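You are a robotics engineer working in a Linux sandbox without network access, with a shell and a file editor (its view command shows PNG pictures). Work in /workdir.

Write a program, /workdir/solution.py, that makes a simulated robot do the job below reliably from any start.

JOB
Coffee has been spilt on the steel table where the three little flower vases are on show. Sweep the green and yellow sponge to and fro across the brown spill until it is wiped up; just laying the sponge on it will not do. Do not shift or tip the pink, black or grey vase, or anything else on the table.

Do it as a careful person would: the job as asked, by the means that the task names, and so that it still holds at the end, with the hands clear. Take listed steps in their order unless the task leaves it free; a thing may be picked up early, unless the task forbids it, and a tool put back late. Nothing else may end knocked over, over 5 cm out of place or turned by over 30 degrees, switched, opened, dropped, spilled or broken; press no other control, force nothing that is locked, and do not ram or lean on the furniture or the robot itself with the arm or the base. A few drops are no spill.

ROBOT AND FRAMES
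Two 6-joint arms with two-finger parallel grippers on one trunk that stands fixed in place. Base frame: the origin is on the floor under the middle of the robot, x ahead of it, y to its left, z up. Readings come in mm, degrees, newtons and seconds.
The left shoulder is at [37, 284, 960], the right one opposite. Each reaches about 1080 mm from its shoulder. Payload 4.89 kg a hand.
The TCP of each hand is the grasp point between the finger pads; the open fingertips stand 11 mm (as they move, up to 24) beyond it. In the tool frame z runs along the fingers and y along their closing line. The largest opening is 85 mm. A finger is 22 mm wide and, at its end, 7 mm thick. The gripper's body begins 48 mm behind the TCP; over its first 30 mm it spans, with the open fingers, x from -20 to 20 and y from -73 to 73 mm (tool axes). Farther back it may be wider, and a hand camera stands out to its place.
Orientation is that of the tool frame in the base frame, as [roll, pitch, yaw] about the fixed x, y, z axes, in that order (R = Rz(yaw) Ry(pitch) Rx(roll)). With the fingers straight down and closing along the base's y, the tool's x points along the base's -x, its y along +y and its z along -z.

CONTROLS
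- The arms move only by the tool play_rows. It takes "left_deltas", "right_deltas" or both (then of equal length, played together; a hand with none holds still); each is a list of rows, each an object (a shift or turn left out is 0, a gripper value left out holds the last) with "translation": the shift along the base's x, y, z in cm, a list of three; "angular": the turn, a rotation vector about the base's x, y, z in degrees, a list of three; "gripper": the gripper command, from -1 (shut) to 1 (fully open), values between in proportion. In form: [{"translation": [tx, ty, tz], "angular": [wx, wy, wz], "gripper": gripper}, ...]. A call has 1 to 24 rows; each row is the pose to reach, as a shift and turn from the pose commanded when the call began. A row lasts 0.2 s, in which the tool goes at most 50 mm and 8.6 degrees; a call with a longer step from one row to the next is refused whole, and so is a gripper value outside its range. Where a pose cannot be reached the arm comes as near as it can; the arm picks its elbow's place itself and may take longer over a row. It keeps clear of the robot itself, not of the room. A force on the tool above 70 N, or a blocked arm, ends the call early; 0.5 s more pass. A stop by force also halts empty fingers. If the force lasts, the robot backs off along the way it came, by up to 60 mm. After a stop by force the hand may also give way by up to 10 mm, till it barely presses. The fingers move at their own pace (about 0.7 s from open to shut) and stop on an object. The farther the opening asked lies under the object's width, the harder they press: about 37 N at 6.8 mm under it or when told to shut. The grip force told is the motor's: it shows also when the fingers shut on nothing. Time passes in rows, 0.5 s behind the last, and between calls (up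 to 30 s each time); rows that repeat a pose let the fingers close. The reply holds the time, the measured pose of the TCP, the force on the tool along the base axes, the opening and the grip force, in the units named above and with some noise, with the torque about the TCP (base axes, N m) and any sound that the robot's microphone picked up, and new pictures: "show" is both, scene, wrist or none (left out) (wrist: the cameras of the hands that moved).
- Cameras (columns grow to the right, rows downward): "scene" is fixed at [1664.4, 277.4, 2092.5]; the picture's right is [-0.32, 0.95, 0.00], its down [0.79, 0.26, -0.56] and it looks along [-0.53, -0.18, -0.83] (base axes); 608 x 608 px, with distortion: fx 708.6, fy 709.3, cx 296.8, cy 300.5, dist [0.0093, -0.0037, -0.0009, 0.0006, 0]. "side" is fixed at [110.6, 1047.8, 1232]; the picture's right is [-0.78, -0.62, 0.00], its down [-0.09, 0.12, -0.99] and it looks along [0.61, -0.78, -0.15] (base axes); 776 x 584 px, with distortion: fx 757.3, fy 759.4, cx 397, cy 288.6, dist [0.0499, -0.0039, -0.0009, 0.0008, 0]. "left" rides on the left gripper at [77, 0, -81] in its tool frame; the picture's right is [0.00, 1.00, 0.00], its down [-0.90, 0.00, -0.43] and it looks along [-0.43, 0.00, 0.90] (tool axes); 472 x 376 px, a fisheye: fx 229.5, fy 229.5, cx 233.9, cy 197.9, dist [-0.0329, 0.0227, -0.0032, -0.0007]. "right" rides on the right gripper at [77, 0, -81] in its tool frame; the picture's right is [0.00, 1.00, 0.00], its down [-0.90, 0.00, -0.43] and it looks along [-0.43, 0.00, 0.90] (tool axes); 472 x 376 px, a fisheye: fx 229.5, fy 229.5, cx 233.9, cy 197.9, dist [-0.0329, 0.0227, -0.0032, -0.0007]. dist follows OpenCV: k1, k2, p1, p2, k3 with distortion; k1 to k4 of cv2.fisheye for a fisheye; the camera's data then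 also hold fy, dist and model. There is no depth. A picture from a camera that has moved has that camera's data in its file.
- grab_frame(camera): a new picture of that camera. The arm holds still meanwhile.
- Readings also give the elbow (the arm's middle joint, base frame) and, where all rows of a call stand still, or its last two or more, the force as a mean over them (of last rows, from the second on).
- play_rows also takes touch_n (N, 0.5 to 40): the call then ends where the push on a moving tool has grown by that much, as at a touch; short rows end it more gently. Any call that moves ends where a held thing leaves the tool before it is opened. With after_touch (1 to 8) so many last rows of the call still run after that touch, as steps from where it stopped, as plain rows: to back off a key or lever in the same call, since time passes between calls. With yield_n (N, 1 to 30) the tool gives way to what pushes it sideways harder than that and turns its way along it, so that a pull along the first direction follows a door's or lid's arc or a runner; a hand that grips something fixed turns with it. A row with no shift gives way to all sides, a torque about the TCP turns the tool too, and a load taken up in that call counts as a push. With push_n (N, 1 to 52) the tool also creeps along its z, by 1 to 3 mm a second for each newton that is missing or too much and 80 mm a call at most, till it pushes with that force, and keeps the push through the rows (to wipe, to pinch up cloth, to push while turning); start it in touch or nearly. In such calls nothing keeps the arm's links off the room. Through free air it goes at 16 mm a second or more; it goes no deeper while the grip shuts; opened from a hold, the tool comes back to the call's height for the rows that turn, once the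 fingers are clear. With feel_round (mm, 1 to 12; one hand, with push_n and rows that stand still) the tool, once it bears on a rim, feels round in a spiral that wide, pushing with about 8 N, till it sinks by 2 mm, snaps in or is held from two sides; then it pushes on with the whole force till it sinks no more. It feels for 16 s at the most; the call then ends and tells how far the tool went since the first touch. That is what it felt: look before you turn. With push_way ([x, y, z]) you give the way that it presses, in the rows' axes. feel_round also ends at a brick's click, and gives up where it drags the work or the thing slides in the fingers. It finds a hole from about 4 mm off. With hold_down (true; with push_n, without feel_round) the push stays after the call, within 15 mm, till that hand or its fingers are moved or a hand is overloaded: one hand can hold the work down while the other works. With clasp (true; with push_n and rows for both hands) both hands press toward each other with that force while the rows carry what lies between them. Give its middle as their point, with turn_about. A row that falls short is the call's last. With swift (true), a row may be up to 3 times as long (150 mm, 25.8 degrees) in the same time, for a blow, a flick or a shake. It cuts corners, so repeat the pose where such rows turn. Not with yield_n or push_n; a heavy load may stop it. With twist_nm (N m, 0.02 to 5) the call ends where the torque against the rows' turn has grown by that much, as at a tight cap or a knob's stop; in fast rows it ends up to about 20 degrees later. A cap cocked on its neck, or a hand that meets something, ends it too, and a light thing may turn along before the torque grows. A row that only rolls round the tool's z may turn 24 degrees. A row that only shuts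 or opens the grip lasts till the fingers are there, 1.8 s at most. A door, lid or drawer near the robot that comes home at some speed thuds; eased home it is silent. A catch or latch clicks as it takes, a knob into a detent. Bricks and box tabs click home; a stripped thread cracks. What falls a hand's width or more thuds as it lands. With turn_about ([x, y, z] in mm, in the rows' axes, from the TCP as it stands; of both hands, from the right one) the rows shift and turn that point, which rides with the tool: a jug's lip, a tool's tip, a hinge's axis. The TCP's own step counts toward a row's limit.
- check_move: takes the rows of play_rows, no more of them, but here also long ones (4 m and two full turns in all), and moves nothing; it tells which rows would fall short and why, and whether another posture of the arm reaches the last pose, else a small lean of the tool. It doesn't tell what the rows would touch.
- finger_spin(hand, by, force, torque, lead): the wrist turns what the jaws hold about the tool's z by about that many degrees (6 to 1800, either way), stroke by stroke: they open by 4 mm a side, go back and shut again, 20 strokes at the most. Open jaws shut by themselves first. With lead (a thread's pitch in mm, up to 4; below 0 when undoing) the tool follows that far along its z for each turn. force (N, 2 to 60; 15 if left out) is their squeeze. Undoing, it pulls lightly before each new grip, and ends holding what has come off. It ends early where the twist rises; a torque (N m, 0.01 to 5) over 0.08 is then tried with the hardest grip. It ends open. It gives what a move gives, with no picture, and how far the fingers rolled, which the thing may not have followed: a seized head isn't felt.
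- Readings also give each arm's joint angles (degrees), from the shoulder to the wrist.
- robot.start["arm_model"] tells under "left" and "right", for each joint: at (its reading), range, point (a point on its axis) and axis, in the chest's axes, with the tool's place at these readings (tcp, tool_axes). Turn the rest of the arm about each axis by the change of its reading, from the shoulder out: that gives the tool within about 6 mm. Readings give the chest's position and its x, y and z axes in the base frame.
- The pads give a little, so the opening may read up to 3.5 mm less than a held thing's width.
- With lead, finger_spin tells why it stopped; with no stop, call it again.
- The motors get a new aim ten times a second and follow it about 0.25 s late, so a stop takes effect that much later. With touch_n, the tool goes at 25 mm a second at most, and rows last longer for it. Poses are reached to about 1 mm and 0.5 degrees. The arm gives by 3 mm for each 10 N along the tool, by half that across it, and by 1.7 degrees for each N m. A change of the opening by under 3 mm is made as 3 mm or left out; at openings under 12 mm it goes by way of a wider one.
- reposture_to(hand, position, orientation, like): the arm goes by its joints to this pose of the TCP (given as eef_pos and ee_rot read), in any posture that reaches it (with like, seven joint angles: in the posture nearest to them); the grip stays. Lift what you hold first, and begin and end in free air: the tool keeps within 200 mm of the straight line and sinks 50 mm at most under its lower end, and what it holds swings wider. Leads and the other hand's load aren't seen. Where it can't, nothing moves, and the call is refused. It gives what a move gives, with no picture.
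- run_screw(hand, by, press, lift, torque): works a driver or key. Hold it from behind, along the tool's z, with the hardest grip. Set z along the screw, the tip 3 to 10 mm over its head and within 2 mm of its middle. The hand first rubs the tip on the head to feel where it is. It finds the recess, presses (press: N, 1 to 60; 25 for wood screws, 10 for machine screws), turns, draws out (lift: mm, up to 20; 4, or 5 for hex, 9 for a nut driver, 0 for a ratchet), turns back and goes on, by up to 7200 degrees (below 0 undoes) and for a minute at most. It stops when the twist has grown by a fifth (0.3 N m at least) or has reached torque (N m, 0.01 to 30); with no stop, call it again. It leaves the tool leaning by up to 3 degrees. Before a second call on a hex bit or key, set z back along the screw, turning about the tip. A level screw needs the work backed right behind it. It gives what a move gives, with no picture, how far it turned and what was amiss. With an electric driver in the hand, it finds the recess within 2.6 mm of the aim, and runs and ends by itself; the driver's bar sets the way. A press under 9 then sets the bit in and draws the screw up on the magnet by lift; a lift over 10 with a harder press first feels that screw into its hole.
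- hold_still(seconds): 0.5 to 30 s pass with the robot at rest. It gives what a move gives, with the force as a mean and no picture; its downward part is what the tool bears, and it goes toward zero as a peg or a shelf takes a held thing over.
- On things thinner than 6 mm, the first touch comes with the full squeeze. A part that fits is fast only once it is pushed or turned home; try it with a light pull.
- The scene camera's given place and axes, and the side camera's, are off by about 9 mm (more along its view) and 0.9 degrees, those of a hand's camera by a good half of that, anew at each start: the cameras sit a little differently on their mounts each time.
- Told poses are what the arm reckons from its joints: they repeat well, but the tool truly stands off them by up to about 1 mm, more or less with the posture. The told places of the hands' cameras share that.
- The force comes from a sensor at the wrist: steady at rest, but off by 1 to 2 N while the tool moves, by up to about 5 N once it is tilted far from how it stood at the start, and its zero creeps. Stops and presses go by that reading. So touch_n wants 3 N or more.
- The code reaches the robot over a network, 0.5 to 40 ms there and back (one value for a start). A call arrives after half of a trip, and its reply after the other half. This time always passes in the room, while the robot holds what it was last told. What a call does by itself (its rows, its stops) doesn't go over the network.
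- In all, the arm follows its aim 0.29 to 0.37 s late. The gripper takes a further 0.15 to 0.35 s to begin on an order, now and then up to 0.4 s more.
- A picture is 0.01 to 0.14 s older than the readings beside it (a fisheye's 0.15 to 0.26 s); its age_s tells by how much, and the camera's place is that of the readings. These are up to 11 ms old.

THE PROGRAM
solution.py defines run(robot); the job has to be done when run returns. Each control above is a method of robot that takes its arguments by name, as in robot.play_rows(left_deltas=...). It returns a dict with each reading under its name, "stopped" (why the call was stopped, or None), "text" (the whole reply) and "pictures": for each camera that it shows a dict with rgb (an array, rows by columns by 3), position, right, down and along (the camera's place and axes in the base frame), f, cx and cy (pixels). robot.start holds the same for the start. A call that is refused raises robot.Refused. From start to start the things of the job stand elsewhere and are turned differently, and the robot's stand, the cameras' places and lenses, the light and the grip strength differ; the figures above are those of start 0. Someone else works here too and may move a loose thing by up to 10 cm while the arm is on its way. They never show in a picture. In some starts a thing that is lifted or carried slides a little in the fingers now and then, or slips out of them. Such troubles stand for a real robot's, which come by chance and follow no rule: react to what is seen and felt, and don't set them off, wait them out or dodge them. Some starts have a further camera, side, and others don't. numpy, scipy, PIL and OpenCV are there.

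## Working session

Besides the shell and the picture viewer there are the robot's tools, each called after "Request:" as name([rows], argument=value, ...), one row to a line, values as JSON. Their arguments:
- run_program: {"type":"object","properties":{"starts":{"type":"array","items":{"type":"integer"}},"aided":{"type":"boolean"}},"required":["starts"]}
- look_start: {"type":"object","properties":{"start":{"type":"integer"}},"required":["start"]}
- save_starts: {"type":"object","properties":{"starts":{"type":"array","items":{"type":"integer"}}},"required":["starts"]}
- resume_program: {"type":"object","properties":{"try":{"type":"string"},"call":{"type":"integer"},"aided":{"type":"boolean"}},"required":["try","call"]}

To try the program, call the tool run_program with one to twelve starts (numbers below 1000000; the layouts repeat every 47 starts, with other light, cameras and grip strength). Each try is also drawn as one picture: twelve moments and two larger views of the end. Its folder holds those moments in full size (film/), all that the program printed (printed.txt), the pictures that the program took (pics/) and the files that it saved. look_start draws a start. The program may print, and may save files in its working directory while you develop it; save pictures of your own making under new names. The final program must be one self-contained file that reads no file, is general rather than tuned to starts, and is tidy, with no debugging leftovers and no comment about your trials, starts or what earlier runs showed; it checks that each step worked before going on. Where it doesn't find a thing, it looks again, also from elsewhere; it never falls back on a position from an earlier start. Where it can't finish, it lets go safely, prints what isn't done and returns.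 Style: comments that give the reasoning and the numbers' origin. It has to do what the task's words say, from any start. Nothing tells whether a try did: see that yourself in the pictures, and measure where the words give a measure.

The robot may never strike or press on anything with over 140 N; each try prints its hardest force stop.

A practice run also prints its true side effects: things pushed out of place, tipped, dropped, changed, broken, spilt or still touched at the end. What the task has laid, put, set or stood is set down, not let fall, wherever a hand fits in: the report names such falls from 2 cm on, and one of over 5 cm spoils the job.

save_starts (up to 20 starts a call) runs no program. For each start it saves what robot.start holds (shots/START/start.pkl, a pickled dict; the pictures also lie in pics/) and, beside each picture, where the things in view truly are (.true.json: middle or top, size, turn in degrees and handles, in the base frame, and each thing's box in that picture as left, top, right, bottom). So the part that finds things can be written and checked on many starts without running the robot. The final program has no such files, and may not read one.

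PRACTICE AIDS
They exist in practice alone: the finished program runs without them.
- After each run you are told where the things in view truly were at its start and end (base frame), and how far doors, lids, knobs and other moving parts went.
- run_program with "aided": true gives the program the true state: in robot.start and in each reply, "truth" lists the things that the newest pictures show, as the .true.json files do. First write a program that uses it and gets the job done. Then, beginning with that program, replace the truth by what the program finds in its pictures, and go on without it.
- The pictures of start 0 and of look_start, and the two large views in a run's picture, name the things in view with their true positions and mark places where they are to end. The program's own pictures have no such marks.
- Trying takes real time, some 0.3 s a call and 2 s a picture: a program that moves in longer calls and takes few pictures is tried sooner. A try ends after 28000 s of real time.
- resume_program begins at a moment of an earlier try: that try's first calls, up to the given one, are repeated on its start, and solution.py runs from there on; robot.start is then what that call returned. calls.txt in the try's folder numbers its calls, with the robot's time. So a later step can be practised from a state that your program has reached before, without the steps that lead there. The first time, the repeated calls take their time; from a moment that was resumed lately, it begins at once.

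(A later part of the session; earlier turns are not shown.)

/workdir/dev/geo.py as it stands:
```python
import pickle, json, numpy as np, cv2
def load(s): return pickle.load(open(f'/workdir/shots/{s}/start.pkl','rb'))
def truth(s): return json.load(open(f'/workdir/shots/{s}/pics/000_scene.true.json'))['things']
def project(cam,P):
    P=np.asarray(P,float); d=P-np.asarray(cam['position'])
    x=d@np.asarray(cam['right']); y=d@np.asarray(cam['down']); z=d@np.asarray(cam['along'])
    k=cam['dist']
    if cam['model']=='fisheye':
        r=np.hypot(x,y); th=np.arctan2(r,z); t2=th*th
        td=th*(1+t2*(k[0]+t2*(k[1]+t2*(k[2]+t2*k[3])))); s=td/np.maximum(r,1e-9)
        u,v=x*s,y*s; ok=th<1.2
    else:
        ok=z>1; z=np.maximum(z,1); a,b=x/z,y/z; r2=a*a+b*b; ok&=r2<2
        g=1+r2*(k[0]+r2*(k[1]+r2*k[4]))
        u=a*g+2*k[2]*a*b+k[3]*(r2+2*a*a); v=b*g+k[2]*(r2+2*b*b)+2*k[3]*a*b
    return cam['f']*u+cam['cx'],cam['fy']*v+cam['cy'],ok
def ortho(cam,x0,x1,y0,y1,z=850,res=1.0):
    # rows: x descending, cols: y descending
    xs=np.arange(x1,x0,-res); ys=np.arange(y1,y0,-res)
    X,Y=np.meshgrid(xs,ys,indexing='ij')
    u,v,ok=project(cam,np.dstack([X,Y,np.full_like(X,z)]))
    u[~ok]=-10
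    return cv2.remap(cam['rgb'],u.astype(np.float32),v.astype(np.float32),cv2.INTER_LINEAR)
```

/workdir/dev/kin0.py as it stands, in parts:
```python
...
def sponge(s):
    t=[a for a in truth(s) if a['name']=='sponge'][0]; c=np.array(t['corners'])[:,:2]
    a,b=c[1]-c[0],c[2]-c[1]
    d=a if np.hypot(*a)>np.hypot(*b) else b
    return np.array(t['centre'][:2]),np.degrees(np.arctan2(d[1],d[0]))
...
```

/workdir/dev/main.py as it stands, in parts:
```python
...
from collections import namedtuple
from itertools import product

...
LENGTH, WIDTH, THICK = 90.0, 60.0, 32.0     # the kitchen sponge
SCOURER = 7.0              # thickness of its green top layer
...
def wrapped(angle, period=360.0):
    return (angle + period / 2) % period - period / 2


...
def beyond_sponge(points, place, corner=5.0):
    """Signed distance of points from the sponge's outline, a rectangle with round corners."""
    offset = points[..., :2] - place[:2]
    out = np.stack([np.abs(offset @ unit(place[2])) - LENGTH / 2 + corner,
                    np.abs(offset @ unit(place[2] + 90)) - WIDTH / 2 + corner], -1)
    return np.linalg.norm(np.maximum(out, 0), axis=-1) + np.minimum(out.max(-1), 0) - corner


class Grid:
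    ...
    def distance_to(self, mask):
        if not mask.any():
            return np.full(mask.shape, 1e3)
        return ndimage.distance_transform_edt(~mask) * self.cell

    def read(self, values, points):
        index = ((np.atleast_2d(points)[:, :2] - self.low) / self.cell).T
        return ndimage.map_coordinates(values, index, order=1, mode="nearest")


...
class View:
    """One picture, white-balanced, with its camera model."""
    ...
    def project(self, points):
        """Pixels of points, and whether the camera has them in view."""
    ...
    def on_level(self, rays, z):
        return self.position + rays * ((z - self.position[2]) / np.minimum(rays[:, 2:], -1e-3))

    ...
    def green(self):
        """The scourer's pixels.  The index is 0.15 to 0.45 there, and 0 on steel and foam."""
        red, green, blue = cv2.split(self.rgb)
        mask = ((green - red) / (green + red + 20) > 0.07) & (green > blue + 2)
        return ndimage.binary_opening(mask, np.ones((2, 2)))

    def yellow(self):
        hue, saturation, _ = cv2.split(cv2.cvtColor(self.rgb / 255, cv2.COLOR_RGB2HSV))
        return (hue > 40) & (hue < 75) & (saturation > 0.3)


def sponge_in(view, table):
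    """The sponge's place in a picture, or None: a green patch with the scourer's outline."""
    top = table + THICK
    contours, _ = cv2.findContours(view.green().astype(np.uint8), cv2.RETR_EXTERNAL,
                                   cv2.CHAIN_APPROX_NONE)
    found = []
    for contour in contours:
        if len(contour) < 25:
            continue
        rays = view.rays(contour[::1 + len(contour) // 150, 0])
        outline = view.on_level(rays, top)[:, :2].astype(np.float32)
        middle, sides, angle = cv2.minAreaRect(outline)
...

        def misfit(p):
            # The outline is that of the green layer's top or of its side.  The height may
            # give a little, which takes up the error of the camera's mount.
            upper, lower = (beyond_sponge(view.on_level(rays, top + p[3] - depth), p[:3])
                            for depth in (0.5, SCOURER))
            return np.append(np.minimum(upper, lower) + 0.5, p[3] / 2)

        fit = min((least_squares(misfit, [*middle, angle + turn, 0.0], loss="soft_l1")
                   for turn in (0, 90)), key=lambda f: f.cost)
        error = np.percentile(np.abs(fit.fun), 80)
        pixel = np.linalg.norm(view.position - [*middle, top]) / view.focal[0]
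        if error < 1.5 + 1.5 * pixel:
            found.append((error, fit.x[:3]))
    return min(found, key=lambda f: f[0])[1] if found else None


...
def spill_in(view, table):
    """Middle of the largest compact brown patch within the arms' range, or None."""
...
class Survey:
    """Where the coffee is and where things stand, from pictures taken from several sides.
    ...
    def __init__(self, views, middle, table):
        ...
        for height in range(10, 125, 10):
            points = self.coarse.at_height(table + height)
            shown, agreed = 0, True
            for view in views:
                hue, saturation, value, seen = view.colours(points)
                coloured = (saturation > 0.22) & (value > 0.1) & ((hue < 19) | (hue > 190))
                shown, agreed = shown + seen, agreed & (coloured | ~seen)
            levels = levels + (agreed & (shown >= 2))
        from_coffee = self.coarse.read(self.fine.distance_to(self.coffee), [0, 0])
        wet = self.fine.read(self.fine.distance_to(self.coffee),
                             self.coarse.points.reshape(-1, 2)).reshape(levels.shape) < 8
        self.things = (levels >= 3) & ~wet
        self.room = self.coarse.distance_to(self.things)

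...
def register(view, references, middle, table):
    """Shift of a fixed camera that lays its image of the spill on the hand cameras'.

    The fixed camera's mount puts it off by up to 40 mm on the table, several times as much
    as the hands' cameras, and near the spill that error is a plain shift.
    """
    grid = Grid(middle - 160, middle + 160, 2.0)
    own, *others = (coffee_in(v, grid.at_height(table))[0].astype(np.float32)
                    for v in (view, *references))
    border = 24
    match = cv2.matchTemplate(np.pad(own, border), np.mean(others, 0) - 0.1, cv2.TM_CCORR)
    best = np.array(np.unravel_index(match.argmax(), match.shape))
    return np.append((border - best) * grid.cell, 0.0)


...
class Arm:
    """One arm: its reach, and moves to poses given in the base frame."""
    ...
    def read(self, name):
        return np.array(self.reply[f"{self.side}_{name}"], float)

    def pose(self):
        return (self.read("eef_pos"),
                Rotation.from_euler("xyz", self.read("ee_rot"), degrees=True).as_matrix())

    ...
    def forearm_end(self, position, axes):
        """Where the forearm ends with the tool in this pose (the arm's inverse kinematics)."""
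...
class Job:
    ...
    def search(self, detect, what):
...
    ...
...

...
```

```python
        """Find something roughly: in the fixed cameras, else with the hands along the table."""
        for arm in self.arms:
            self.park(arm)
        for name in ("scene", "side"):
            if name in self.robot.start["pictures"]:
                found = detect(self.fixed_view(name), self.table)
                if found is not None:
                    return found
        for y, distance in product((0, -300, 300, -600, 600), (800, 1000)):
            point = np.array([distance, y], float)
            found = detect(self.look_at(self.nearest(point), point, 280, 25), self.table)
            if found is not None:
                return found
        raise Unfinished(f"{what} was not found")

    def nearest(self, point):
        return min(self.arms, key=lambda arm: np.linalg.norm(point[:2] - arm.base[:2]))

    # ---- Looking ----------------------------------------------------------------------
    def note_place(self, seen):
        """Take a sighting over; it cannot tell the sponge's ends apart, the last place can."""
        if self.place is not None:
            seen[2] = self.place[2] + wrapped(seen[2] - self.place[2], 180)
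        self.place = seen

    def locate_sponge(self, arm=None):
        """Measure the sponge's place with a hand's camera, searching if it is not where it was."""
        for attempt in range(4):
            if self.place is None or attempt:
                self.note_place(self.search(sponge_in, "the sponge"))
            if arm is None or attempt:
                arm = self.nearest(self.place)
            swing = (0, 0, 25, -25)[attempt]
            seen = sponge_in(self.look_at(arm, self.place, TRAVEL, 12, swing), self.table)
            if seen is not None:
                self.note_place(seen)
                return
        raise Unfinished("the sponge could not be made out from near")

    def look_over_table(self):
        """Survey the spill with the fixed camera and with both hands."""
        for arm in self.arms:
            self.park(arm)
        scene = self.fixed_view()
        wiper = self.nearest(self.spill)
        other = next(arm for arm in self.arms if arm is not wiper)
        # 200 mm up and 30 degrees short of the spill, the hands stay well off the flowers.
        hands = [self.look_at(arm, self.spill, 200, 30) for arm in (other, wiper)]
        if self.scene_shift is None:
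            self.scene_shift = register(scene, hands, self.spill, self.table)
        scene.position += self.scene_shift
        self.survey = Survey([scene, *hands], self.spill, self.table)
        spots = self.survey.spots
        self.outline = spots if self.outline is None else np.vstack([self.outline, spots])
        print(f"coffee seen: {self.survey.area:.0f} mm2")

    # ---- Planning grips ---------------------------------------------------------------
    def hand_pose(self, place, grip, flip=0.0, lift=0.0):
        """The tool's pose on a sponge at this place; flip 180 takes it from its other end."""
        yaw = place[2] + flip
        axes = hand_axes(yaw, grip.pitch, grip.lean)
        z = self.table + TIP_CLEARANCE + tip_drop(axes, TIP_HOLDING, HOLD) + lift
        return np.append(place[:2] - grip.back * unit(yaw), z), axes

    def hand_clearance(self, arm, position, axes):
        """Room between things on the table and the fingers, camera, wrist and forearm."""
        parts = [((0, 48, 0), 10), ((0, -48, 0), 10), ((0, 58, -60), 20), ((0, -58, -60), 20),
                 ((85, 0, -90), 20), ((0, 0, -100), 45)]
        points = [position + axes @ point for point, _ in parts] + [arm.forearm_end(position, axes)]
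        radii = np.array([radius for _, radius in parts] + [70])
        points = np.array(points)
        low = points[:, 2] - radii < self.table + TRAVEL - 20
        room = self.survey.coarse.read(self.survey.room, points) - radii
        return room[low].min()

    def grip_cost(self, arm, place, grip, flip):
        """How awkward a grip is, or None where it cannot be had."""
        yaw = wrapped(place[2] + flip)
        # The hand comes from the robot's side, never from among the things beyond.
        if abs(wrapped(yaw - arm.heading_to(place))) > 100 or (grip.pitch and abs(yaw) > 92):
            return None
        position, axes = self.hand_pose(place, grip, flip)
        spare = min(arm.spare(position + (0, 0, lift), axes) for lift in (0, CARRY + 15))
        if spare < 0:
            return None
        cramped = max(KEEP_OFF - self.hand_clearance(arm, position, axes), 0)
        return (0.4 * grip.pitch + 0.5 * grip.back + 4 * abs(grip.lean)
                + max(25 - spare, 0) + 5 * cramped)

    def wiping_flip(self, wiper, place):
        """From which end the wiping arm can take the sponge at this place, or None."""
        flip = 0.0 if abs(wrapped(place[2] - wiper.heading_to(place))) < 90 else 180.0
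        if abs(wrapped(place[2] + flip - wiper.heading_to(place))) > 65:
            return None
        position, axes = self.hand_pose(place, WIPING_GRIP, flip)
        usable = (self.grip_cost(wiper, place, WIPING_GRIP, flip) is not None
                  and self.hand_clearance(wiper, position, axes) > KEEP_OFF)
        return flip if usable else None

    def is_free(self, place):
        """Whether the sponge can lie here: off other things, and not hiding any of the spill."""
        return (self.survey.clearance(sponge_points(place)) > 2 * KEEP_OFF
                and beyond_sponge(self.outline[::5], place).min() > 60)

    def resting_places(self, wiper):
        """Free places where the wiping arm can take the sponge, the nearest first.

        None lies nearer to the robot than the sponge or the spill did: so far there is table.
        """
        first = self.place if self.home is None else self.home
        front = min(first[0], self.outline[:, 0].min())
        places = []
        for x, y, turn in product(np.arange(front, self.spill[0], 30),
                                  self.spill[1] + np.arange(-330, 331, 30), (-30, 0, 30)):
            yaw = wiper.heading_to(np.array([x, y])) + turn
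            place = np.array([x, y, self.place[2] + wrapped(yaw - self.place[2], 180)])
            flip = self.wiping_flip(wiper, place)
            # 25 mm of spare reach allow for the sponge not landing just there.
            if (flip is not None and self.is_free(place)
                    and wiper.spare(*self.hand_pose(place, WIPING_GRIP, flip)) > 25):
                places.append(place)
        return sorted(places, key=lambda p: self.effort(self.place, p))

    @staticmethod
    def effort(start, goal):
        return np.linalg.norm(goal[:2] - start[:2]) + abs(goal[2] - start[2])

    def way_is_clear(self, start, goal):
        """Whether the carried sponge comes no nearer to things than it is at either end."""
        room = [self.survey.clearance(sponge_points(start + (goal - start) * part))
                for part in np.linspace(0, 1, 12)]
        return min(room) > min(KEEP_OFF, room[0] - 3, room[-1] - 3)

    def plan_carry(self, goals):
        """The easiest (arm, grip, flip, goal) that brings the sponge to one of the goals."""
        takes = [(self.grip_cost(arm, self.place, grip, flip), arm, grip, flip)
                 for arm, grip, flip in product(self.arms, CARRYING_GRIPS, (0.0, 180.0))]
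        takes = sorted((t for t in takes if t[0] is not None), key=lambda t: t[0])
        best, best_cost = None, np.inf
        for goal in goals:
            effort = 0.2 * self.effort(self.place, goal)
            if effort >= best_cost or not self.way_is_clear(self.place, goal):
                continue
            for cost, arm, grip, flip in takes:
                if cost + effort >= best_cost:
                    break
                there = self.grip_cost(arm, goal, grip, flip)
                if there is not None and max(cost, there) + effort < best_cost:
                    best, best_cost = (arm, grip, flip, goal), max(cost, there) + effort
        return best

    # ---- Handling the sponge ----------------------------------------------------------
    def take(self, arm, grip, flip):
        """Grip the sponge where it lies.  Raises LostHold if it is not there or not caught."""
        planned = self.place.copy()
        position, axes = self.hand_pose(planned, grip, flip, HOVER)
        self.travel(arm, *arm.raised(position, axes, position[2]))
        # Someone may have moved it meanwhile.  This slanted view is good to 15 mm.
        seen = sponge_in(arm.look(), self.table)
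        if seen is None:
            raise LostHold("the sponge is not under the hand")
        if np.linalg.norm(seen[:2] - planned[:2]) > 15 or abs(wrapped(seen[2] - planned[2], 180)) > 8:
            self.note_place(seen)
            raise LostHold("the sponge has moved")

        # Down round it by feel.  The first time the open fingertips go on to the table.
        position, _ = self.hand_pose(planned, grip, flip)
        drop = tip_drop(axes, TIP_OPEN, OPEN)
        arm.move((np.append(position[:2], self.table + THICK + drop + 12), axes), step=15)
        self.holder = arm
        bottom = position[2] if self.table_felt else self.table + drop - 15
        touched = arm.move((np.append(position[:2], bottom), axes), step=4, touch_n=4)
        level = arm.pose()[0][2] - drop
        if touched and (self.table_felt or level > self.table + THICK / 2):
            raise LostHold("a finger met something on the way down")
        if not self.table_felt:
            if not touched:
                raise LostHold("no table was felt beside the sponge")
            self.table, self.table_felt = level, True
            position, _ = self.hand_pose(planned, grip, flip)
            arm.move((position + (0, 0, 4), axes), step=10)
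            arm.move((position, axes), step=10)

        arm.rest(gap=HOLD)
        arm.rest()
        self.hold = (grip, flip, self.hold_mark(arm))
        if arm.read("finger_force") < HOLD_FORCE or self.hold[2] is None:
            raise LostHold("the fingers closed on nothing")
        if self.home is None:
            self.home = planned

    @staticmethod
    def hold_mark(arm):
        """Middle and width (pixels) of the scourer in the hand's picture, or None."""
        labels, count = ndimage.label(arm.look().green())
        sizes = np.bincount(labels.ravel())[1:]
        if not count or sizes.max() < 300:
            return None
        rows, columns = np.nonzero(labels == sizes.argmax() + 1)
        return np.array([columns.mean(), rows.mean(), np.ptp(columns)])

    def check_hold(self, stopped=None, look=False):
        """Raise LostHold if a move was cut short, or the sponge has gone or slid."""
        arm = self.holder
        if stopped:
            raise LostHold(stopped)
        if arm.read("finger_force") < HOLD_FORCE:
            raise LostHold("the grip force is gone")
        if look:
            # 25 pixels are some 8 mm at the sponge's near end.
            mark = self.hold_mark(arm)
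            if mark is None or np.abs(mark - self.hold[2]).max() > 25:
                raise LostHold("the sponge has slid in the fingers")

    def held_place(self):
        """Where the sponge is, going by the hand that holds it."""
        grip, flip, _ = self.hold
        position, axes = self.holder.pose()
        yaw = heading_of(axes[:, 1]) - 90
        return np.append(position[:2] + grip.back * unit(yaw),
                         self.place[2] + wrapped(yaw - flip - self.place[2]))

    def carry(self, goal, lift=0.0):
        """Lift the held sponge, bring it over the goal and lower it to `lift` over the table."""
        arm, (grip, flip, _) = self.holder, self.hold
        start = self.held_place()
        self.check_hold(arm.move(self.hand_pose(start, grip, flip, CARRY), step=10))
        parts = np.linspace(0, 1, 2 + int(abs(goal[2] - start[2]) / 45))[1:]
        way = [self.hand_pose(start + (goal - start) * part, grip, flip, CARRY) for part in parts]
        self.check_hold(arm.move(*way, step=24))
        self.check_hold(arm.move(self.hand_pose(goal, grip, flip, lift), step=8))

    def release(self):
        """Set down what the hand holds, if anything, open it and lift it off."""
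        arm = self.holder
        if arm is None:
            return
        if self.hold is not None:
            self.place = self.held_place()
            grip, flip, _ = self.hold
            position, axes = self.hand_pose(self.place, grip, flip)
            if arm.read("finger_force") >= HOLD_FORCE and arm.pose()[0][2] > position[2] + 4:
                arm.move((position, axes), step=4, touch_n=6)
            arm.rest(gap=OPEN)
        self.holder = self.hold = None
        position, axes = arm.pose()
        arm.move(arm.raised(position, axes, position[2] + 40), step=14, gap=OPEN)

    def relocate(self, goals):
        """Set the sponge on one of the goals, with whichever arm and grip can."""
        plan = self.plan_carry(goals)
        if plan is None:
            raise Unfinished("no arm can bring the sponge from where it lies to where it is needed")
        arm, grip, flip, goal = plan
        print(f"{arm.side} hand moves the sponge from {self.place.round()} to {goal.round()}")
        self.take(arm, grip, flip)
        self.carry(goal)
        self.release()

    # ---- Wiping -----------------------------------------------------------------------
    def plan_lanes(self, wiper, flip):
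        """Strokes across the coffee as lists of places, the lane nearest to the robot first.

        The sponge points away from the arm, for reach, and sweeps sideways, so that the drag
        bears on the fingers' faces.  A lane bends back where reach or room runs out.
        """
        spots = self.survey.spots
        heading = wiper.heading_to(spots.mean(0))
        ahead, aside = unit(heading), unit(heading + 90)
        yaw = self.place[2] + wrapped(heading - flip - self.place[2])
        depth, side = spots @ ahead, spots @ aside

        def settle(u, v):
            for back in np.arange(0, 80, 2.0):
                place = np.append((u - back) * ahead + v * aside, yaw)
                pose = self.hand_pose(place, WIPING_GRIP, flip)
                if (wiper.spare(*pose) >= 0
                        and self.survey.clearance(sponge_points(place)) >= KEEP_OFF
                        and self.hand_clearance(wiper, *pose) >= KEEP_OFF / 2):
                    return place
            return None

        near, far = depth.min() - MARGIN + LENGTH / 2, depth.max() + MARGIN - LENGTH / 2
        if far < near:
            near = far = (near + far) / 2
        lanes = []
        for u in np.linspace(near, far, 1 + int(np.ceil((far - near) / LANE_SPACING))):
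            met = side[np.abs(depth - u) < LENGTH / 2]
            if not len(met):
                continue
            # At least a sponge's width of stroke, and the margin beyond the coffee.
            middle = (met.min() + met.max()) / 2
            half = max(np.ptp(met) / 2 + MARGIN - WIDTH / 2, WIDTH / 2)
            count = 1 + int(np.ceil(2 * half / STROKE_STEP))
            lane = [settle(u, v) for v in np.linspace(middle - half, middle + half, count)]
            labels, runs = ndimage.label([place is not None for place in lane])
            if runs:
                longest = np.bincount(labels)[1:].argmax() + 1
                lanes.append([place for place, label in zip(lane, labels) if label == longest])
        return [lane for lane in lanes if len(lane) > 1]

    def landing(self, wiper, flip, first):
        """A place short of the first lane to come down on: foam pressed into a puddle splashes."""
        for back in np.arange(0, 100, 10.0):
            place = first - np.append(back * unit(first[2] + flip), 0)
            if beyond_sponge(self.survey.spots, place).min() > 0:
                break
        return place

    def wipe(self, wiper, flip, lanes):
        """Sweep each lane to and fro, outward and then back: a pass leaves a third of the film."""
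        start = self.landing(wiper, flip, lanes[0][0])
        self.carry(start, lift=12.0)
        wiper.rest()
        zero = wiper.read("contact_force")[2]
        lift = 0.0

        def press(place):
            """Set the height for PRESS newtons, with the fingertips 2 mm off the table at least."""
            nonlocal lift
            for _ in range(4):
                pose = self.hand_pose(place, WIPING_GRIP, flip, lift)
                self.check_hold(wiper.move(pose, pose, pose, pose, step=6, pressing=True))
                missing = PRESS - (wiper.read("contact_force")[2] - zero)
                tips = TIP_CLEARANCE + wiper.pose()[0][2] - (pose[0][2] - lift)
                lower = min(missing * GIVE, tips - 2.0)
                if abs(lower) < 1.0:
                    break
                lift -= np.clip(lower, -4, 4)
            if missing > PRESS - 1.5:
                raise LostHold("the sponge does not bear on the table")

        press(start)
        self.check_hold(look=True)
        here = start
        for lane in lanes + lanes[::-1]:
            if self.effort(here, lane[-1]) < self.effort(here, lane[0]):
                lane = lane[::-1]
            # To the lane's start first sideways or first backward, whichever is nearer the robot.
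            way = [self.hand_pose(place, WIPING_GRIP, flip, lift) for place in lane + lane[-2::-1]]
            self.check_hold(wiper.move(*way, step=STROKE_STEP + 1, pressing=True))
            here = lane[0]
            self.wiped = True
            if abs(wiper.read("contact_force")[2] - zero - PRESS) > 2.5:
                press(here)
            self.check_hold(look=True)

    def wipe_once(self):
        """Get the sponge into the wiping hand, wipe what was seen, and lay the sponge aside."""
        wiper = self.nearest(self.spill)
        for _ in range(ATTEMPTS):
            try:
                flip = self.wiping_flip(wiper, self.place)
                if flip is None:
                    self.relocate(self.resting_places(wiper))
                    self.locate_sponge(wiper)
                    continue
                lanes = self.plan_lanes(wiper, flip)
                if not lanes:
                    raise Unfinished("the coffee that is left is out of reach")
                aside = [self.place.copy()] if self.is_free(self.place) else self.resting_places(wiper)
                self.take(wiper, WIPING_GRIP, flip)
                self.wipe(wiper, flip, lanes)
                self.carry(aside[0] if aside else self.place)
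                self.release()
                return
            except LostHold as trouble:
                self.recover(trouble)
        raise Unfinished("the sponge could not be held")

    def recover(self, trouble):
        print(f"taking the sponge anew: {trouble}")
        self.release()
        self.locate_sponge()

    def put_back(self):
        """Return the sponge to within half of what counts as out of place (50 mm, 30 degrees)."""
        for _ in range(ATTEMPTS):
            off = self.place - self.home
            off[2] = wrapped(off[2])
            if np.linalg.norm(off[:2]) < 25 and abs(off[2]) < 15:
                return
            try:
                self.relocate([self.place - off])
                self.locate_sponge()
            except LostHold as trouble:
                self.recover(trouble)
        raise Unfinished("the sponge could not be put back")

    def do(self):
        self.spill = self.search(spill_in, "the spill")
        self.look_over_table()
        if not self.survey.area:
            raise Unfinished("the spill could not be made out from near")
        self.spill = self.survey.spots.mean(0)
        for _ in range(ROUNDS):
            self.locate_sponge()
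            self.wipe_once()
            self.look_over_table()
            if not self.survey.area:
                break
        self.locate_sponge()
        self.put_back()
        if self.survey.area:
            raise Unfinished(f"{self.survey.area:.0f} mm2 of coffee are left")


def run(robot):
    job = Job(robot)
    try:
        job.do()
        print("the coffee is wiped up and the sponge is back in its place")
    except (Unfinished, robot.Refused) as reason:
        print(f"not done: {reason}")
    try:
        job.release()
        for arm in job.arms:
            job.park(arm)
    except (Unfinished, robot.Refused) as reason:
        print(f"the hands could not be drawn back: {reason}")
```

```text
New file created successfully at /workdir/dev/main.py
```

```bash
cd /workdir/dev; cat > t1.py <<'E'
import sys,time
from geo import load,truth,np
from kin0 import sponge
import main as M
for s in range(47):
    d=load(s); c,yaw=sponge(s); v=np.array([a for a in truth(s) if a['name']=='bud vase'][0]['centre'][:2])
    out=f'{s:2d}'
    for cam in ('scene','side','left','right'):
        V=M.View(d['pictures'][cam]); p=M.sponge_in(V,850); q=M.spill_in(V,850)
        out+=f' |{cam[:2]} '+('      -       ' if p is None else '%4.0f %4.0f %4.0f'%(*(p[:2]-c),M.wrapped(p[2]-yaw,180)))+' S'+('    -    ' if q is None else '%4.0f %4.0f'%tuple(q-v-[-135,-120]))
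    print(out)
class R: start=load(0)
a=M.Arm(R,'left'); print(a.stretch,a.offset,a.wrist,a.hand,a.base,a.forearm_end(*a.pose()))
a=M.Arm(R,'right'); print(a.stretch,a.offset,a.wrist,a.hand,a.base,a.forearm_end(*a.pose()))
E
time python3 t1.py
```

```text
 0 |sc   16  -13   -1 S   8  -21 |si       -        S 169  177 |le   11  -38   -0 S  -2    9 |ri   -3    7    0 S    -    
 1 |sc  -15   -4    0 S  -9   11 |si  -50 -238   -1 S -19  -13 |le       -        S    -     |ri       -        S    -    
 2 |sc   13    1    0 S  22   -9 |si  -18 -141    3 S    -     |le   31  -45    0 S    -     |ri   26    5   -0 S    -    
 3 |sc  -13   11    1 S -12   27 |si    7  -31   -1 S -37    3 |le       -        S -36  -14 |ri   30   10    1 S    -    
 4 |sc   12  -14    1 S  10   -6 |si  -31   16    1 S 208  345 |le   25  -32    1 S-258 -526 |ri   14  -10    1 S    -    
 5 |sc   -7   -4   -0 S  -6    3 |si       -        S    -     |le   33  -80    1 S    -     |ri   -3    1   -1 S    -    
 6 |sc   11    9   -1 S  13   14 |si   57 -103   -3 S   5   -7 |le   22  -28   -1 S  -4    7 |ri       -        S    -    
 7 |sc    8   11   -0 S  14    5 |si   40 -191    1 S  -2   11 |le   10  -42   -2 S -53   -5 |ri   -3    2   -0 S    -    
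 8 |sc    3  -17    1 S -12  -15 |si    6  -38    1 S 152  171 |le    0  -11   -0 S    -     |ri       -        S    -    
 9 |sc   16   -5   -0 S  -8  -15 |si  -39  -71   -1 S    -     |le    3   -7    0 S    -     |ri   16   22   -2 S    -    
10 |sc   10   -2    1 S   8    9 |si    1  -16   -0 S   1   -5 |le    6  -17   -0 S    -     |ri   13   -4    1 S    -    
11 |sc  823  151   27 S -19  -11 |si   -8  -15   -0 S -19  -16 |le -332  220   28 S    -     |ri       -        S -14  -57
12 |sc  -12  -12    2 S  -4  -46 |si   24  -29    0 S -22   -6 |le   20  -27   -0 S -40   25 |ri    5   -0   -1 S    -    
13 |sc  -16   -1   -0 S -11    7 |si   56 -117   -0 S -16  -17 |le   52  -59   -1 S -16   -5 |ri   12    5   -0 S    -    
14 |sc  -12   -5    0 S  -6   19 |si  106 -157   -1 S    -     |le       -        S    -     |ri   19   13    1 S    -    
15 |sc    8   12   -1 S  17  -10 |si       -        S    -     |le    2   -0    0 S    -     |ri    1    3   -1 S    -    
16 |sc  -10  -31    2 S  -0  -10 |si   14 -268   -1 S  52   31 |le    7  -33   -0 S    -     |ri    1    2    0 S    -    
17 |sc  -11  -14    0 S  -5  -15 |si  -53   -2   -0 S  30   21 |le       -        S    -     |ri   33    3   -4 S    -    
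18 |sc    1  -16   -1 S  21   -8 |si   15  -90    2 S  21  -23 |le   18  -23   -2 S    -     |ri   -6   -2   -1 S    -    
19 |sc  -29  -11   -0 S -23    8 |si  -35  -63    0 S -16    8 |le   66  -85    1 S -27   -6 |ri    5    3   -1 S    -    
20 |sc    2  -16   -0 S   6  -16 |si  -56  -83    0 S  26   10 |le   13  -44    1 S  -3  -10 |ri   -2   -1   -0 S    -    
21 |sc    5   -7   -0 S  14   -5 |si       -        S 116  223 |le       -        S    -     |ri   15    4    0 S    -    
22 |sc   17    3    1 S  17   22 |si   16  -53   -0 S  -7   14 |le       -        S    -     |ri       -        S    -    
23 |sc   13   10    0 S  14   24 |si  -32 -124    0 S  14    8 |le    1   -5   -0 S -44   -2 |ri    4   -4    0 S    -    
24 |sc   -2   -4   -0 S -24  -21 |si  -31   15   -1 S  18   21 |le -196  176   78 S    -     |ri       -        S    -    
25 |sc    6    5    0 S -12   -1 |si  -87 -192    1 S  28   -7 |le   22  -43   -0 S -17   35 |ri   -1    1    0 S    -    
26 |sc    2   -5   -0 S   5    2 |si   29  -54   -0 S  -6   33 |le   18   -4   -0 S -26    0 |ri   28    7   -1 S    -    
27 |sc   -7   65    2 S   2   40 |si   45  -81    3 S 111  212 |le       -        S    -     |ri   25   13   -1 S    -    
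28 |sc   11    5    1 S  11    1 |si   45 -172   -0 S  61   12 |le       -        S -44  -16 |ri       -        S    -    
29 |sc    9   13    1 S  14    4 |si  -47  -47    1 S -18   27 |le  119 -136   86 S    -     |ri   16    8   -1 S    -    
30 |sc  -17   -9    0 S -25  -19 |si   48  -75   -1 S    -     |le       -        S    -     |ri   45   10   -1 S    -    
31 |sc   16  -13   -0 S  23  -10 |si  722 -150  -69 S  -2   12 |le       -        S    -     |ri   42    1    1 S    -    
32 |sc  -10    3   -1 S  -7    4 |si    9 -111    0 S    -     |le    2   -5    0 S    -     |ri       -        S    -    
33 |sc  -16   -1    1 S -23   -6 |si       -        S  -2   37 |le    7   -5   -1 S   8   10 |ri   -4    2    1 S    -    
34 |sc    3  -16   -1 S   7  -20 |si       -        S  56   56 |le    8  -15   -1 S -33   -0 |ri    2   -2    1 S    -    
35 |sc   -8   -2   -0 S  -5   -2 |si  -25  -41    0 S -17   -5 |le       -        S    -     |ri       -        S    -    
36 |sc   19   -7    1 S  23    3 |si    3  -97   -1 S  22   15 |le       -        S -39  -15 |ri   20   10   -1 S    -    
37 |sc   10   -9   -0 S  30   -1 |si       -        S   7    6 |le   35  -61   -0 S    -     |ri       -        S    -    
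38 |sc   -9    2   -0 S  11   -0 |si  -38  -55   -0 S  10   35 |le   31  -43   -3 S -32  -17 |ri   -0   -1   -0 S    -    
39 |sc   -3   -5    1 S  -5   -2 |si       -        S    -     |le   44  -53    2 S    -     |ri   17    3    2 S    -    
40 |sc   -1   -0    1 S  -1   -1 |si       -        S    -     |le   37  -31    0 S -40   -5 |ri   21   -1    1 S    -    
41 |sc    7  -12    1 S   7    0 |si  -15  -24   -0 S  -2   -8 |le   -1   -4   -0 S    -     |ri       -        S    -    
42 |sc   -9  -10    2 S -15   -4 |si       -        S -32    6 |le   70  -59   -2 S    -     |ri   40   -8    2 S    -    
43 |sc   17  -18   -0 S  20  -18 |si   20  -95    0 S   8   18 |le   46  -51   -0 S -55   -0 |ri    7   -6    0 S    -    
44 |sc    2   -7    1 S   2    5 |si  -26 -300   -3 S  -1   27 |le   29  -42   -1 S  -0    1 |ri   -5    2    1 S    -    
45 |sc  -25   80    1 S   8    1 |si    8  -21    0 S 148  151 |le       -        S    -     |ri  143  141   78 S    -    
46 |sc  -27   -4   -1 S -15   14 |si  -34    4   -0 S -29  -35 |le       -        S    -     |ri   13   -1    1 S    -    
812.0204367141381 134.01536000000002 100.04288000000004 241.99831 [ 60.1 419.8 959.9] [ 552.17582892  335.65979312 1328.79831   ]
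812.0161787122227 133.94236999999998 100.03084999999997 242.08328000000006 [  60.1 -420.2  959.9] [ 465.90960987 -479.02889509 1314.48011242]
real	0m30.707s
user	0m28.184s
sys	0m2.700s
```

```bash
cd /workdir/dev; cat > t2.py <<'E'
from geo import load,truth,np,cv2
from kin0 import sponge
import main as M
T=[]
for s,cam in ((11,'scene'),(27,'scene'),(45,'scene'),(11,'left'),(24,'left'),(29,'left'),(45,'right'),(9,'left')):
    d=load(s); c,yaw=sponge(s); V=M.View(d['pictures'][cam])
    p=M.sponge_in(V,850); row=[]
    for q in (c,p[:2]):
        px,_=V.project(np.array([*q,882.])); x,y=px.astype(int)
        im=np.pad(V.rgb.clip(0,255).astype(np.uint8),((60,60),(60,60),(0,0)))[y:y+120,x:x+120,::-1]; g=np.pad(V.green(),60)[y:y+120,x:x+120]
        im=cv2.resize(im,None,fx=2,fy=2); g=cv2.resize(g.astype(np.uint8),None,fx=2,fy=2,interpolation=0)
        cv2.drawContours(im,cv2.findContours(g,1,1)[0],-1,(255,0,255),1); row.append(im)
    T.append(np.vstack(row))
cv2.imwrite('s.png',np.hstack(T))
E
python3 t2.py
```

```text
Traceback (most recent call last):
  File "/workdir/dev/t2.py", line 11, in <module>
    im=cv2.resize(im,None,fx=2,fy=2); g=cv2.resize(g.astype(np.uint8),None,fx=2,fy=2,interpolation=0)
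cv2.error: OpenCV(4.12.0) /io/opencv/modules/imgproc/src/resize.cpp:4208: error: (-215:Assertion failed) !ssize.empty() in function 'resize'
```

View /workdir/dev/s.png

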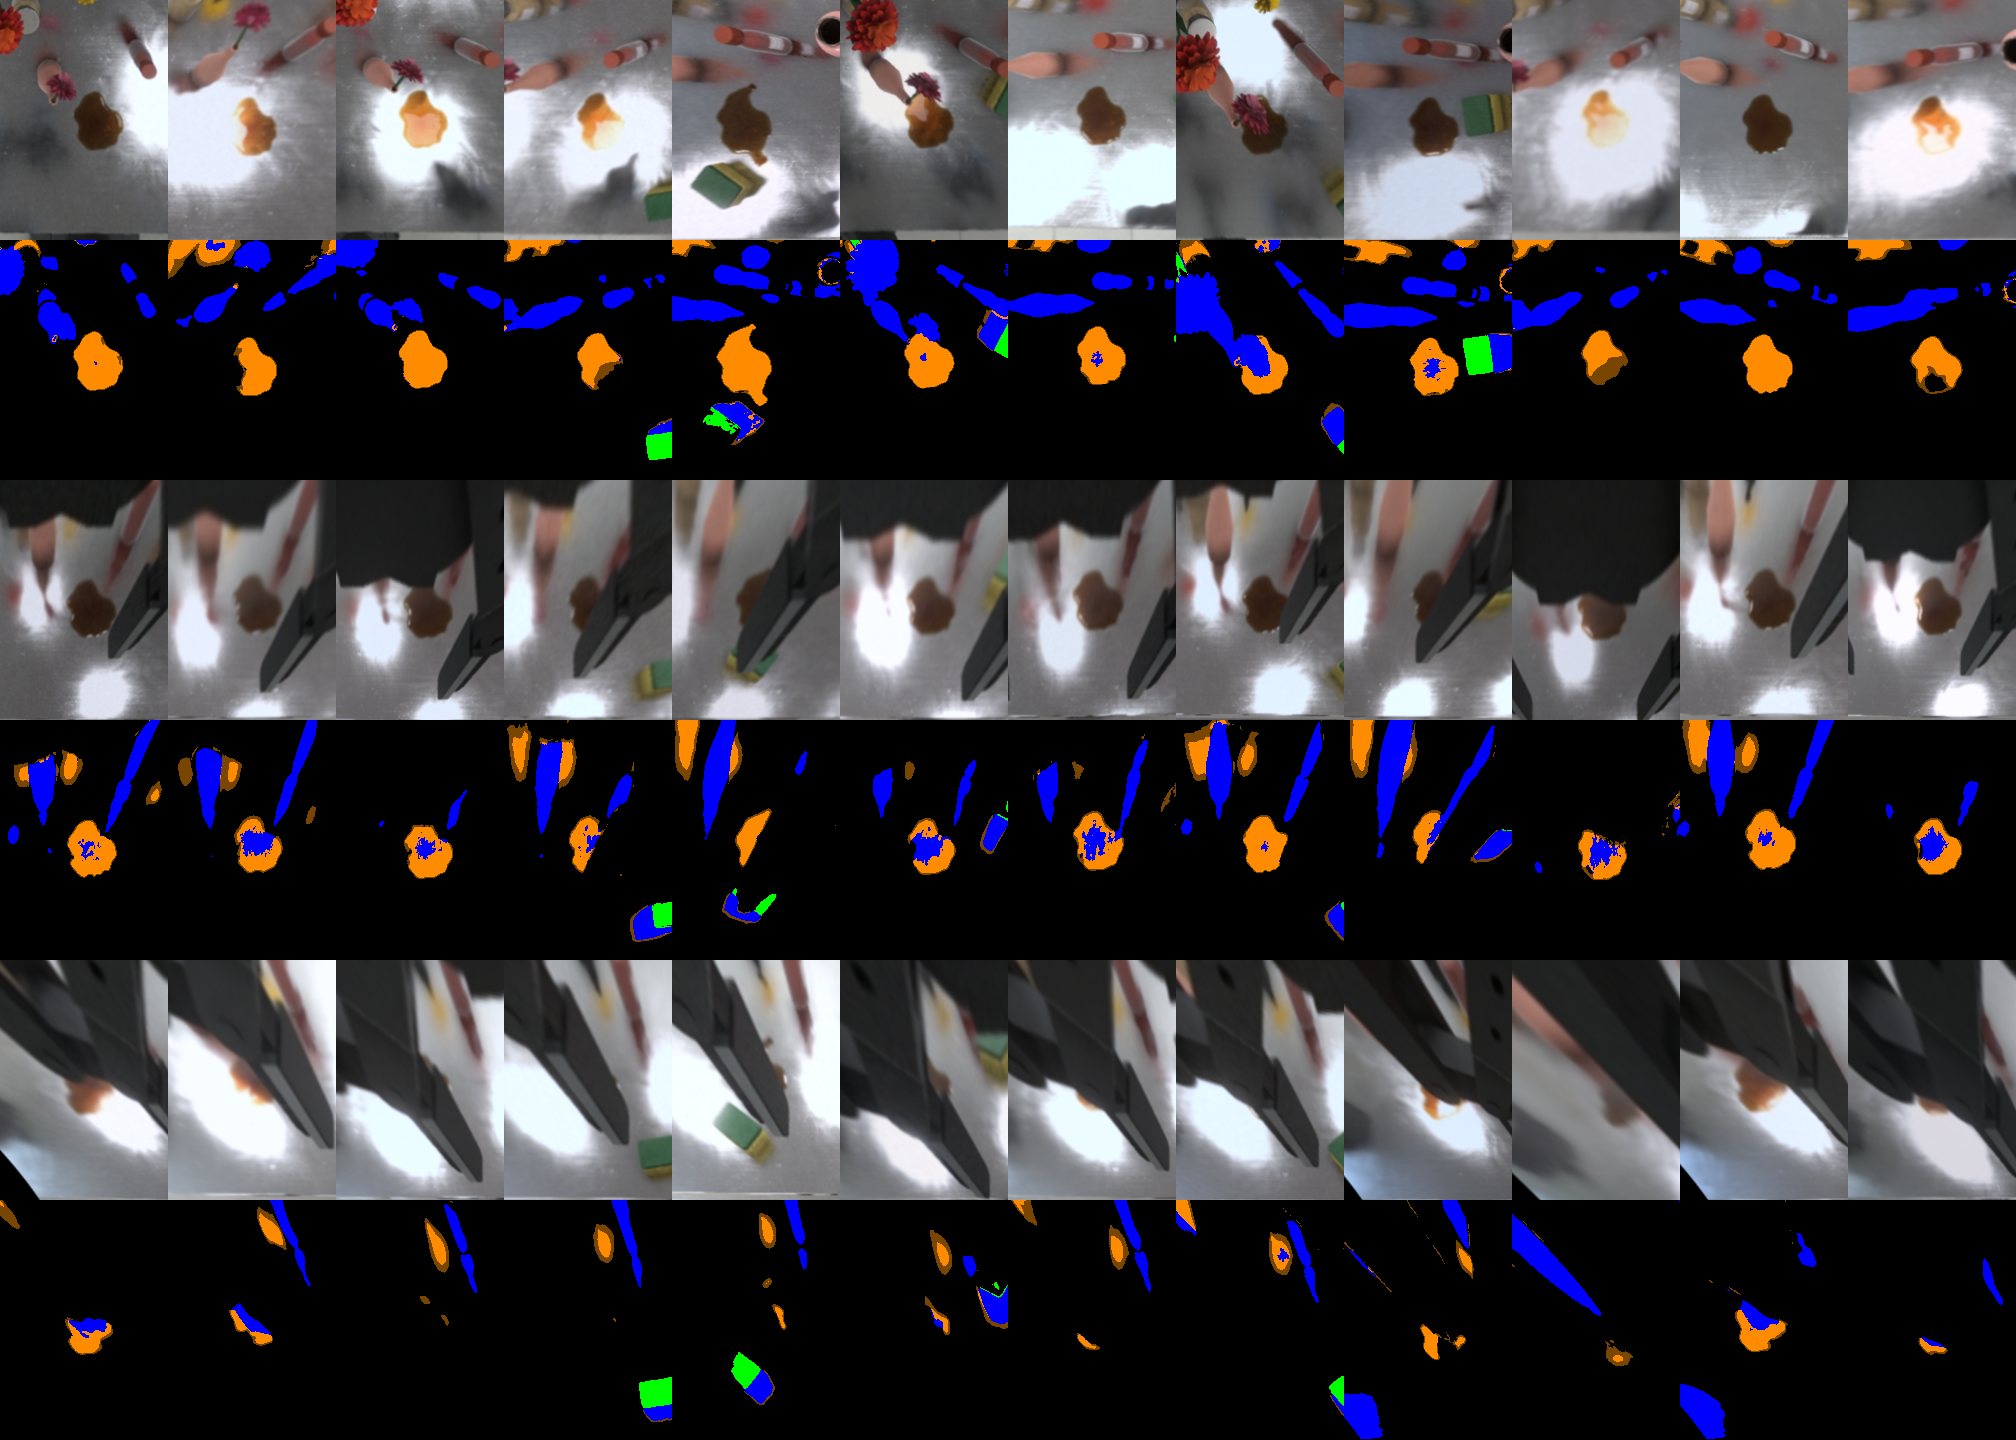

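```bash
cd /workdir/dev; python3 - <<'E'
s=open('main.py').read()
old=s[s.index("        def misfit(p):"):s.index("    return min(found, key=lambda f: f[0])[1] if found else None")]
new='''        def misfit(p):
            # The outline is that of the green layer's top or of its side.  The height may
            # give by a few mm, which takes up the error of the camera's mount.
            level = top + 6 * np.tanh(p[3] / 6)
            upper, lower = (beyond_sponge(view.on_level(rays, level - depth), p[:3])
                            for depth in (0.5, SCOURER))
            return np.append(np.minimum(upper, lower) + 0.5, p[3] / 2)

        fit = min((least_squares(misfit, [*middle, angle + turn, 0.0], loss="soft_l1")
                   for turn in (0, 90)), key=lambda f: f.cost)
        error = np.percentile(np.abs(fit.fun), 80)
        pixel = np.linalg.norm(view.position - [*middle, top]) / view.focal[0]
        if error < 1.5 + 1.5 * pixel:
            found.append((error, fit.x[:3]))
'''
s=s.replace(old,new)
open('main.py','w').write(s)
E
cat > t1.py <<'E'
import sys,time
from geo import load,truth,np
from kin0 import sponge
import main as M
for s in range(47):
    d=load(s); c,yaw=sponge(s)
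    out=f'{s:2d}'
    for cam in ('scene','side','left','right'):
        V=M.View(d['pictures'][cam]); p=M.sponge_in(V,850)
        out+=f' |{cam[:2]} '+('      -       ' if p is None else '%4.0f %4.0f %4.0f'%(*(p[:2]-c),M.wrapped(p[2]-yaw,180)))
    print(out)
E
python3 t1.py
```

```text
 0 |sc    9  -18   -1 |si       -        |le   -2   -7   -2 |ri   -3    7    1
 1 |sc  -12   10    0 |si       -        |le       -        |ri       -       
 2 |sc   14   -0    0 |si       -        |le       -        |ri    6    2   -0
 3 |sc  -14   22    1 |si   -5   -8   -1 |le       -        |ri   22    9    1
 4 |sc   10   -9    1 |si  -19    9    1 |le    7  -14   -0 |ri   14  -10    1
 5 |sc   -8    8    0 |si       -        |le       -        |ri    0    1   -1
 6 |sc   10    9   -1 |si       -        |le    1    2    2 |ri       -       
 7 |sc    8   11   -0 |si       -        |le   -9   -3   -6 |ri   -1    2   -0
 8 |sc  -10  -11    1 |si   -9  -18    1 |le   -2   -8   -0 |ri       -       
 9 |sc   -5   -9   -1 |si       -        |le    3   -7    0 |ri   -1   -3    0
10 |sc    6    8    1 |si   -3    5   -0 |le    2  -10   -0 |ri    3   -5    1
11 |sc  -16   -4    2 |si   -8  -14   -0 |le       -        |ri       -       
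12 |sc   -2  -32    2 |si   16  -16    0 |le    1   -4   -0 |ri   -5   -2   -1
13 |sc  -12    5   -0 |si       -        |le   23  -28   -3 |ri   12    5   -0
14 |sc  -10   14   -0 |si       -        |le       -        |ri   14   11    1
15 |sc   14    2   -1 |si       -        |le    2   -0    0 |ri    1    3   -1
16 |sc   -3  -18    2 |si       -        |le   -8  -13    0 |ri    1    2    0
17 |sc  -11  -14    0 |si  -46   -3   -0 |le       -        |ri       -       
18 |sc    2  -17   -1 |si   14  -48    0 |le    0    1   -2 |ri   -5   -2   -1
19 |sc  -29    2   -0 |si   -8  -11   -1 |le       -        |ri    5    3   -1
20 |sc    1  -12   -0 |si       -        |le    7  -33    1 |ri   -2   -1   -0
21 |sc    8   -1   -0 |si       -        |le       -        |ri   15    4    0
22 |sc   13   17    0 |si   -4   -1   -1 |le       -        |ri       -       
23 |sc   10   17    0 |si       -        |le    1   -5   -0 |ri    4   -4   -0
24 |sc  -19  -14   -0 |si  -31   15   -1 |le       -        |ri       -       
25 |sc  -13   -4    0 |si       -        |le       -        |ri   -2    1    0
26 |sc    5   -1   -0 |si   16  -22   -0 |le   15   -2   -0 |ri   12    2   -0
27 |sc   -4   50    1 |si       -        |le       -        |ri   17    7   -2
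28 |sc   11    5    1 |si       -        |le       -        |ri       -       
29 |sc   11    9    1 |si       -        |le       -        |ri   11    6   -1
30 |sc  -29  -19    0 |si   37  -57   -1 |le       -        |ri       -       
31 |sc   15   -8   -0 |si       -        |le       -        |ri   16   -2   -1
32 |sc  -10    3   -1 |si       -        |le    2   -5    0 |ri       -       
33 |sc  -10    4    1 |si       -        |le    5   -2   -1 |ri   -7    1    1
34 |sc    3  -15   -1 |si       -        |le   -5    1   -1 |ri    1   -3    0
35 |sc   -8   -2   -0 |si  -20  -25    0 |le       -        |ri       -       
36 |sc   26    4    1 |si    6  -53   -0 |le       -        |ri    8    6   -1
37 |sc    9   -9   -0 |si       -        |le       -        |ri       -       
38 |sc   -6   -1   -0 |si  -16  -18   -0 |le       -        |ri   -0   -1   -0
39 |sc   -4   -5    1 |si       -        |le   22  -31    0 |ri  -10   -3    2
40 |sc   -1   -0    1 |si       -        |le   11   -7    0 |ri    8   -2    0
41 |sc    3   -3    1 |si  -12  -20   -0 |le   -1   -4   -0 |ri       -       
42 |sc  -10   -5    2 |si       -        |le   17  -14   -3 |ri   28   -7    2
43 |sc   17  -18   -0 |si       -        |le       -        |ri    2   -8    0
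44 |sc   -2    3    1 |si       -        |le   11  -13   -4 |ri   -3    2    1
45 |sc       -        |si    8  -21    0 |le       -        |ri       -       
46 |sc  -21   13   -1 |si  -26    3   -0 |le       -        |ri   -2    1    1
```

```bash
cd /workdir/dev; python3 - <<'E'
s=open('main.py').read()
s=s.replace('''def sponge_in(view, table):
    """The sponge's place in a picture, or None: a green patch with the scourer's outline."""
    top = table + THICK
''','''def sponge_in(view, table, rough=False):
    """The sponge's place in a picture, or None: a green patch with the scourer's outline.

    For a rough find the outline may be ragged (glare, a finger before it), but then yellow
    foam has to show beside it.
    """
    top = table + THICK
    by_foam = ndimage.binary_dilation(view.yellow(), iterations=3)
''')
s=s.replace('''        if error < 1.5 + 1.5 * pixel:
            found''','''        ragged = rough and error < 12 and by_foam[contour[:, 0, 1], contour[:, 0, 0]].mean() > 0.15
        if error < 1.5 + 1.5 * pixel or ragged:
            found''')
s=s.replace('''self.note_place(self.search(sponge_in, "the sponge"))''','''self.note_place(self.search(partial(sponge_in, rough=True), "the sponge"))''')
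s=s.replace("from itertools import product","from functools import partial\nfrom itertools import product")
s=s.replace("    border = 24\n","    border = 35\n").replace("off by up to 40 mm","off by up to 50 mm")
s=s.replace("        from_coffee = self.coarse.read(self.fine.distance_to(self.coffee), [0, 0])\n","")
open('main.py','w').write(s)
E
cat > hooks.py <<'E'


# ---------------- development hooks ----------------
import pickle as _pk, sys as _sys
_n=[0]
_play=Arm.play
def _logged(self,poses,gap=None,pressing=False,**o):
    out=_play(self,poses,gap=gap,pressing=pressing,**o); r=self.reply; d=self.side
    f=_sys._getframe(1); names=[]
    while f and len(names)<3:
        if f.f_code.co_name not in('move','rest','fly','travel'): names.append(f.f_code.co_name)
        f=f.f_back
    err=np.array(r[d+'_eef_pos'])-poses[-1][0]
    print(f"  . {r['t']:6.1f} {d[0]} {'<'.join(names[:2]):26s} n{len(poses):2d} {r[d+'_eef_pos']} {[round(a) for a in r[d+'_ee_rot']]} e{err.round(1).tolist()} F{r[d+'_contact_force']} g{r[d+'_finger_gap']}/{r[d+'_finger_force']} el{r[d+'_joint angles'][3]:.0f}",out or '')
    return out
Arm.play=_logged
_si=Survey.__init__
def _sinit(self,views,middle,table):
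    _si(self,views,middle,table)
    _pk.dump(dict(pics=[v.picture for v in views],pos=[v.position for v in views],middle=middle,table=table),open(f'survey{_n[0]}.pkl','wb')); _n[0]+=1
Survey.__init__=_sinit
_sp=sponge_in
def sponge_in(view,table,rough=False):
    p=_sp(view,table,rough); print('  sponge_in',rough,view.position.round(),None if p is None else p.round(1),'table',round(table,1)); return p
_hm=Job.hold_mark
def _hmark(arm):
    m=_hm(arm); print('  mark',None if m is None else m.round(0)); return m
Job.hold_mark=staticmethod(_hmark)
_pl=Job.plan_lanes
def _plan(self,w,flip):
    L=_pl(self,w,flip); _pk.dump(L,open(f'lanes{_n[0]-1}.pkl','wb')); print('  lanes',[(l[0].round().tolist(),l[-1].round().tolist()) for l in L]); return L
Job.plan_lanes=_plan
_tk=Job.take
def _take(self,arm,grip,flip):
    print('  take',arm.side,grip,flip,self.place.round(1)); return _tk(self,arm,grip,flip)
Job.take=_take
E
cat > build.sh <<'E'
cat /workdir/dev/main.py /workdir/dev/hooks.py > /workdir/solution.py
E
sh build.sh; python3 - <<'E'
import sys; sys.path.insert(0,'/workdir/dev')
from geo import load,np
from kin0 import sponge
import main as M
for s in range(47):
    d=load(s); c,yaw=sponge(s)
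    for cam in ('scene','side','left','right'):
        p=M.sponge_in(M.View(d['pictures'][cam]),850,True)
        if (p is None and cam=='scene') or (p is not None and np.linalg.norm(p[:2]-c)>60): print(s,cam,p,c)
E
```

```text
0 side [ 776.1879407  -325.67607466   38.08731207] [ 750. -270.]
7 side [ 719.40067935 -396.40228954  155.62864416] [ 709. -336.]
25 side [ 763.98612453 -237.37993987   64.85853624] [ 792. -161.]
30 side [ 873.04576781 -117.03216463  -83.06516532] [836. -60.]
```

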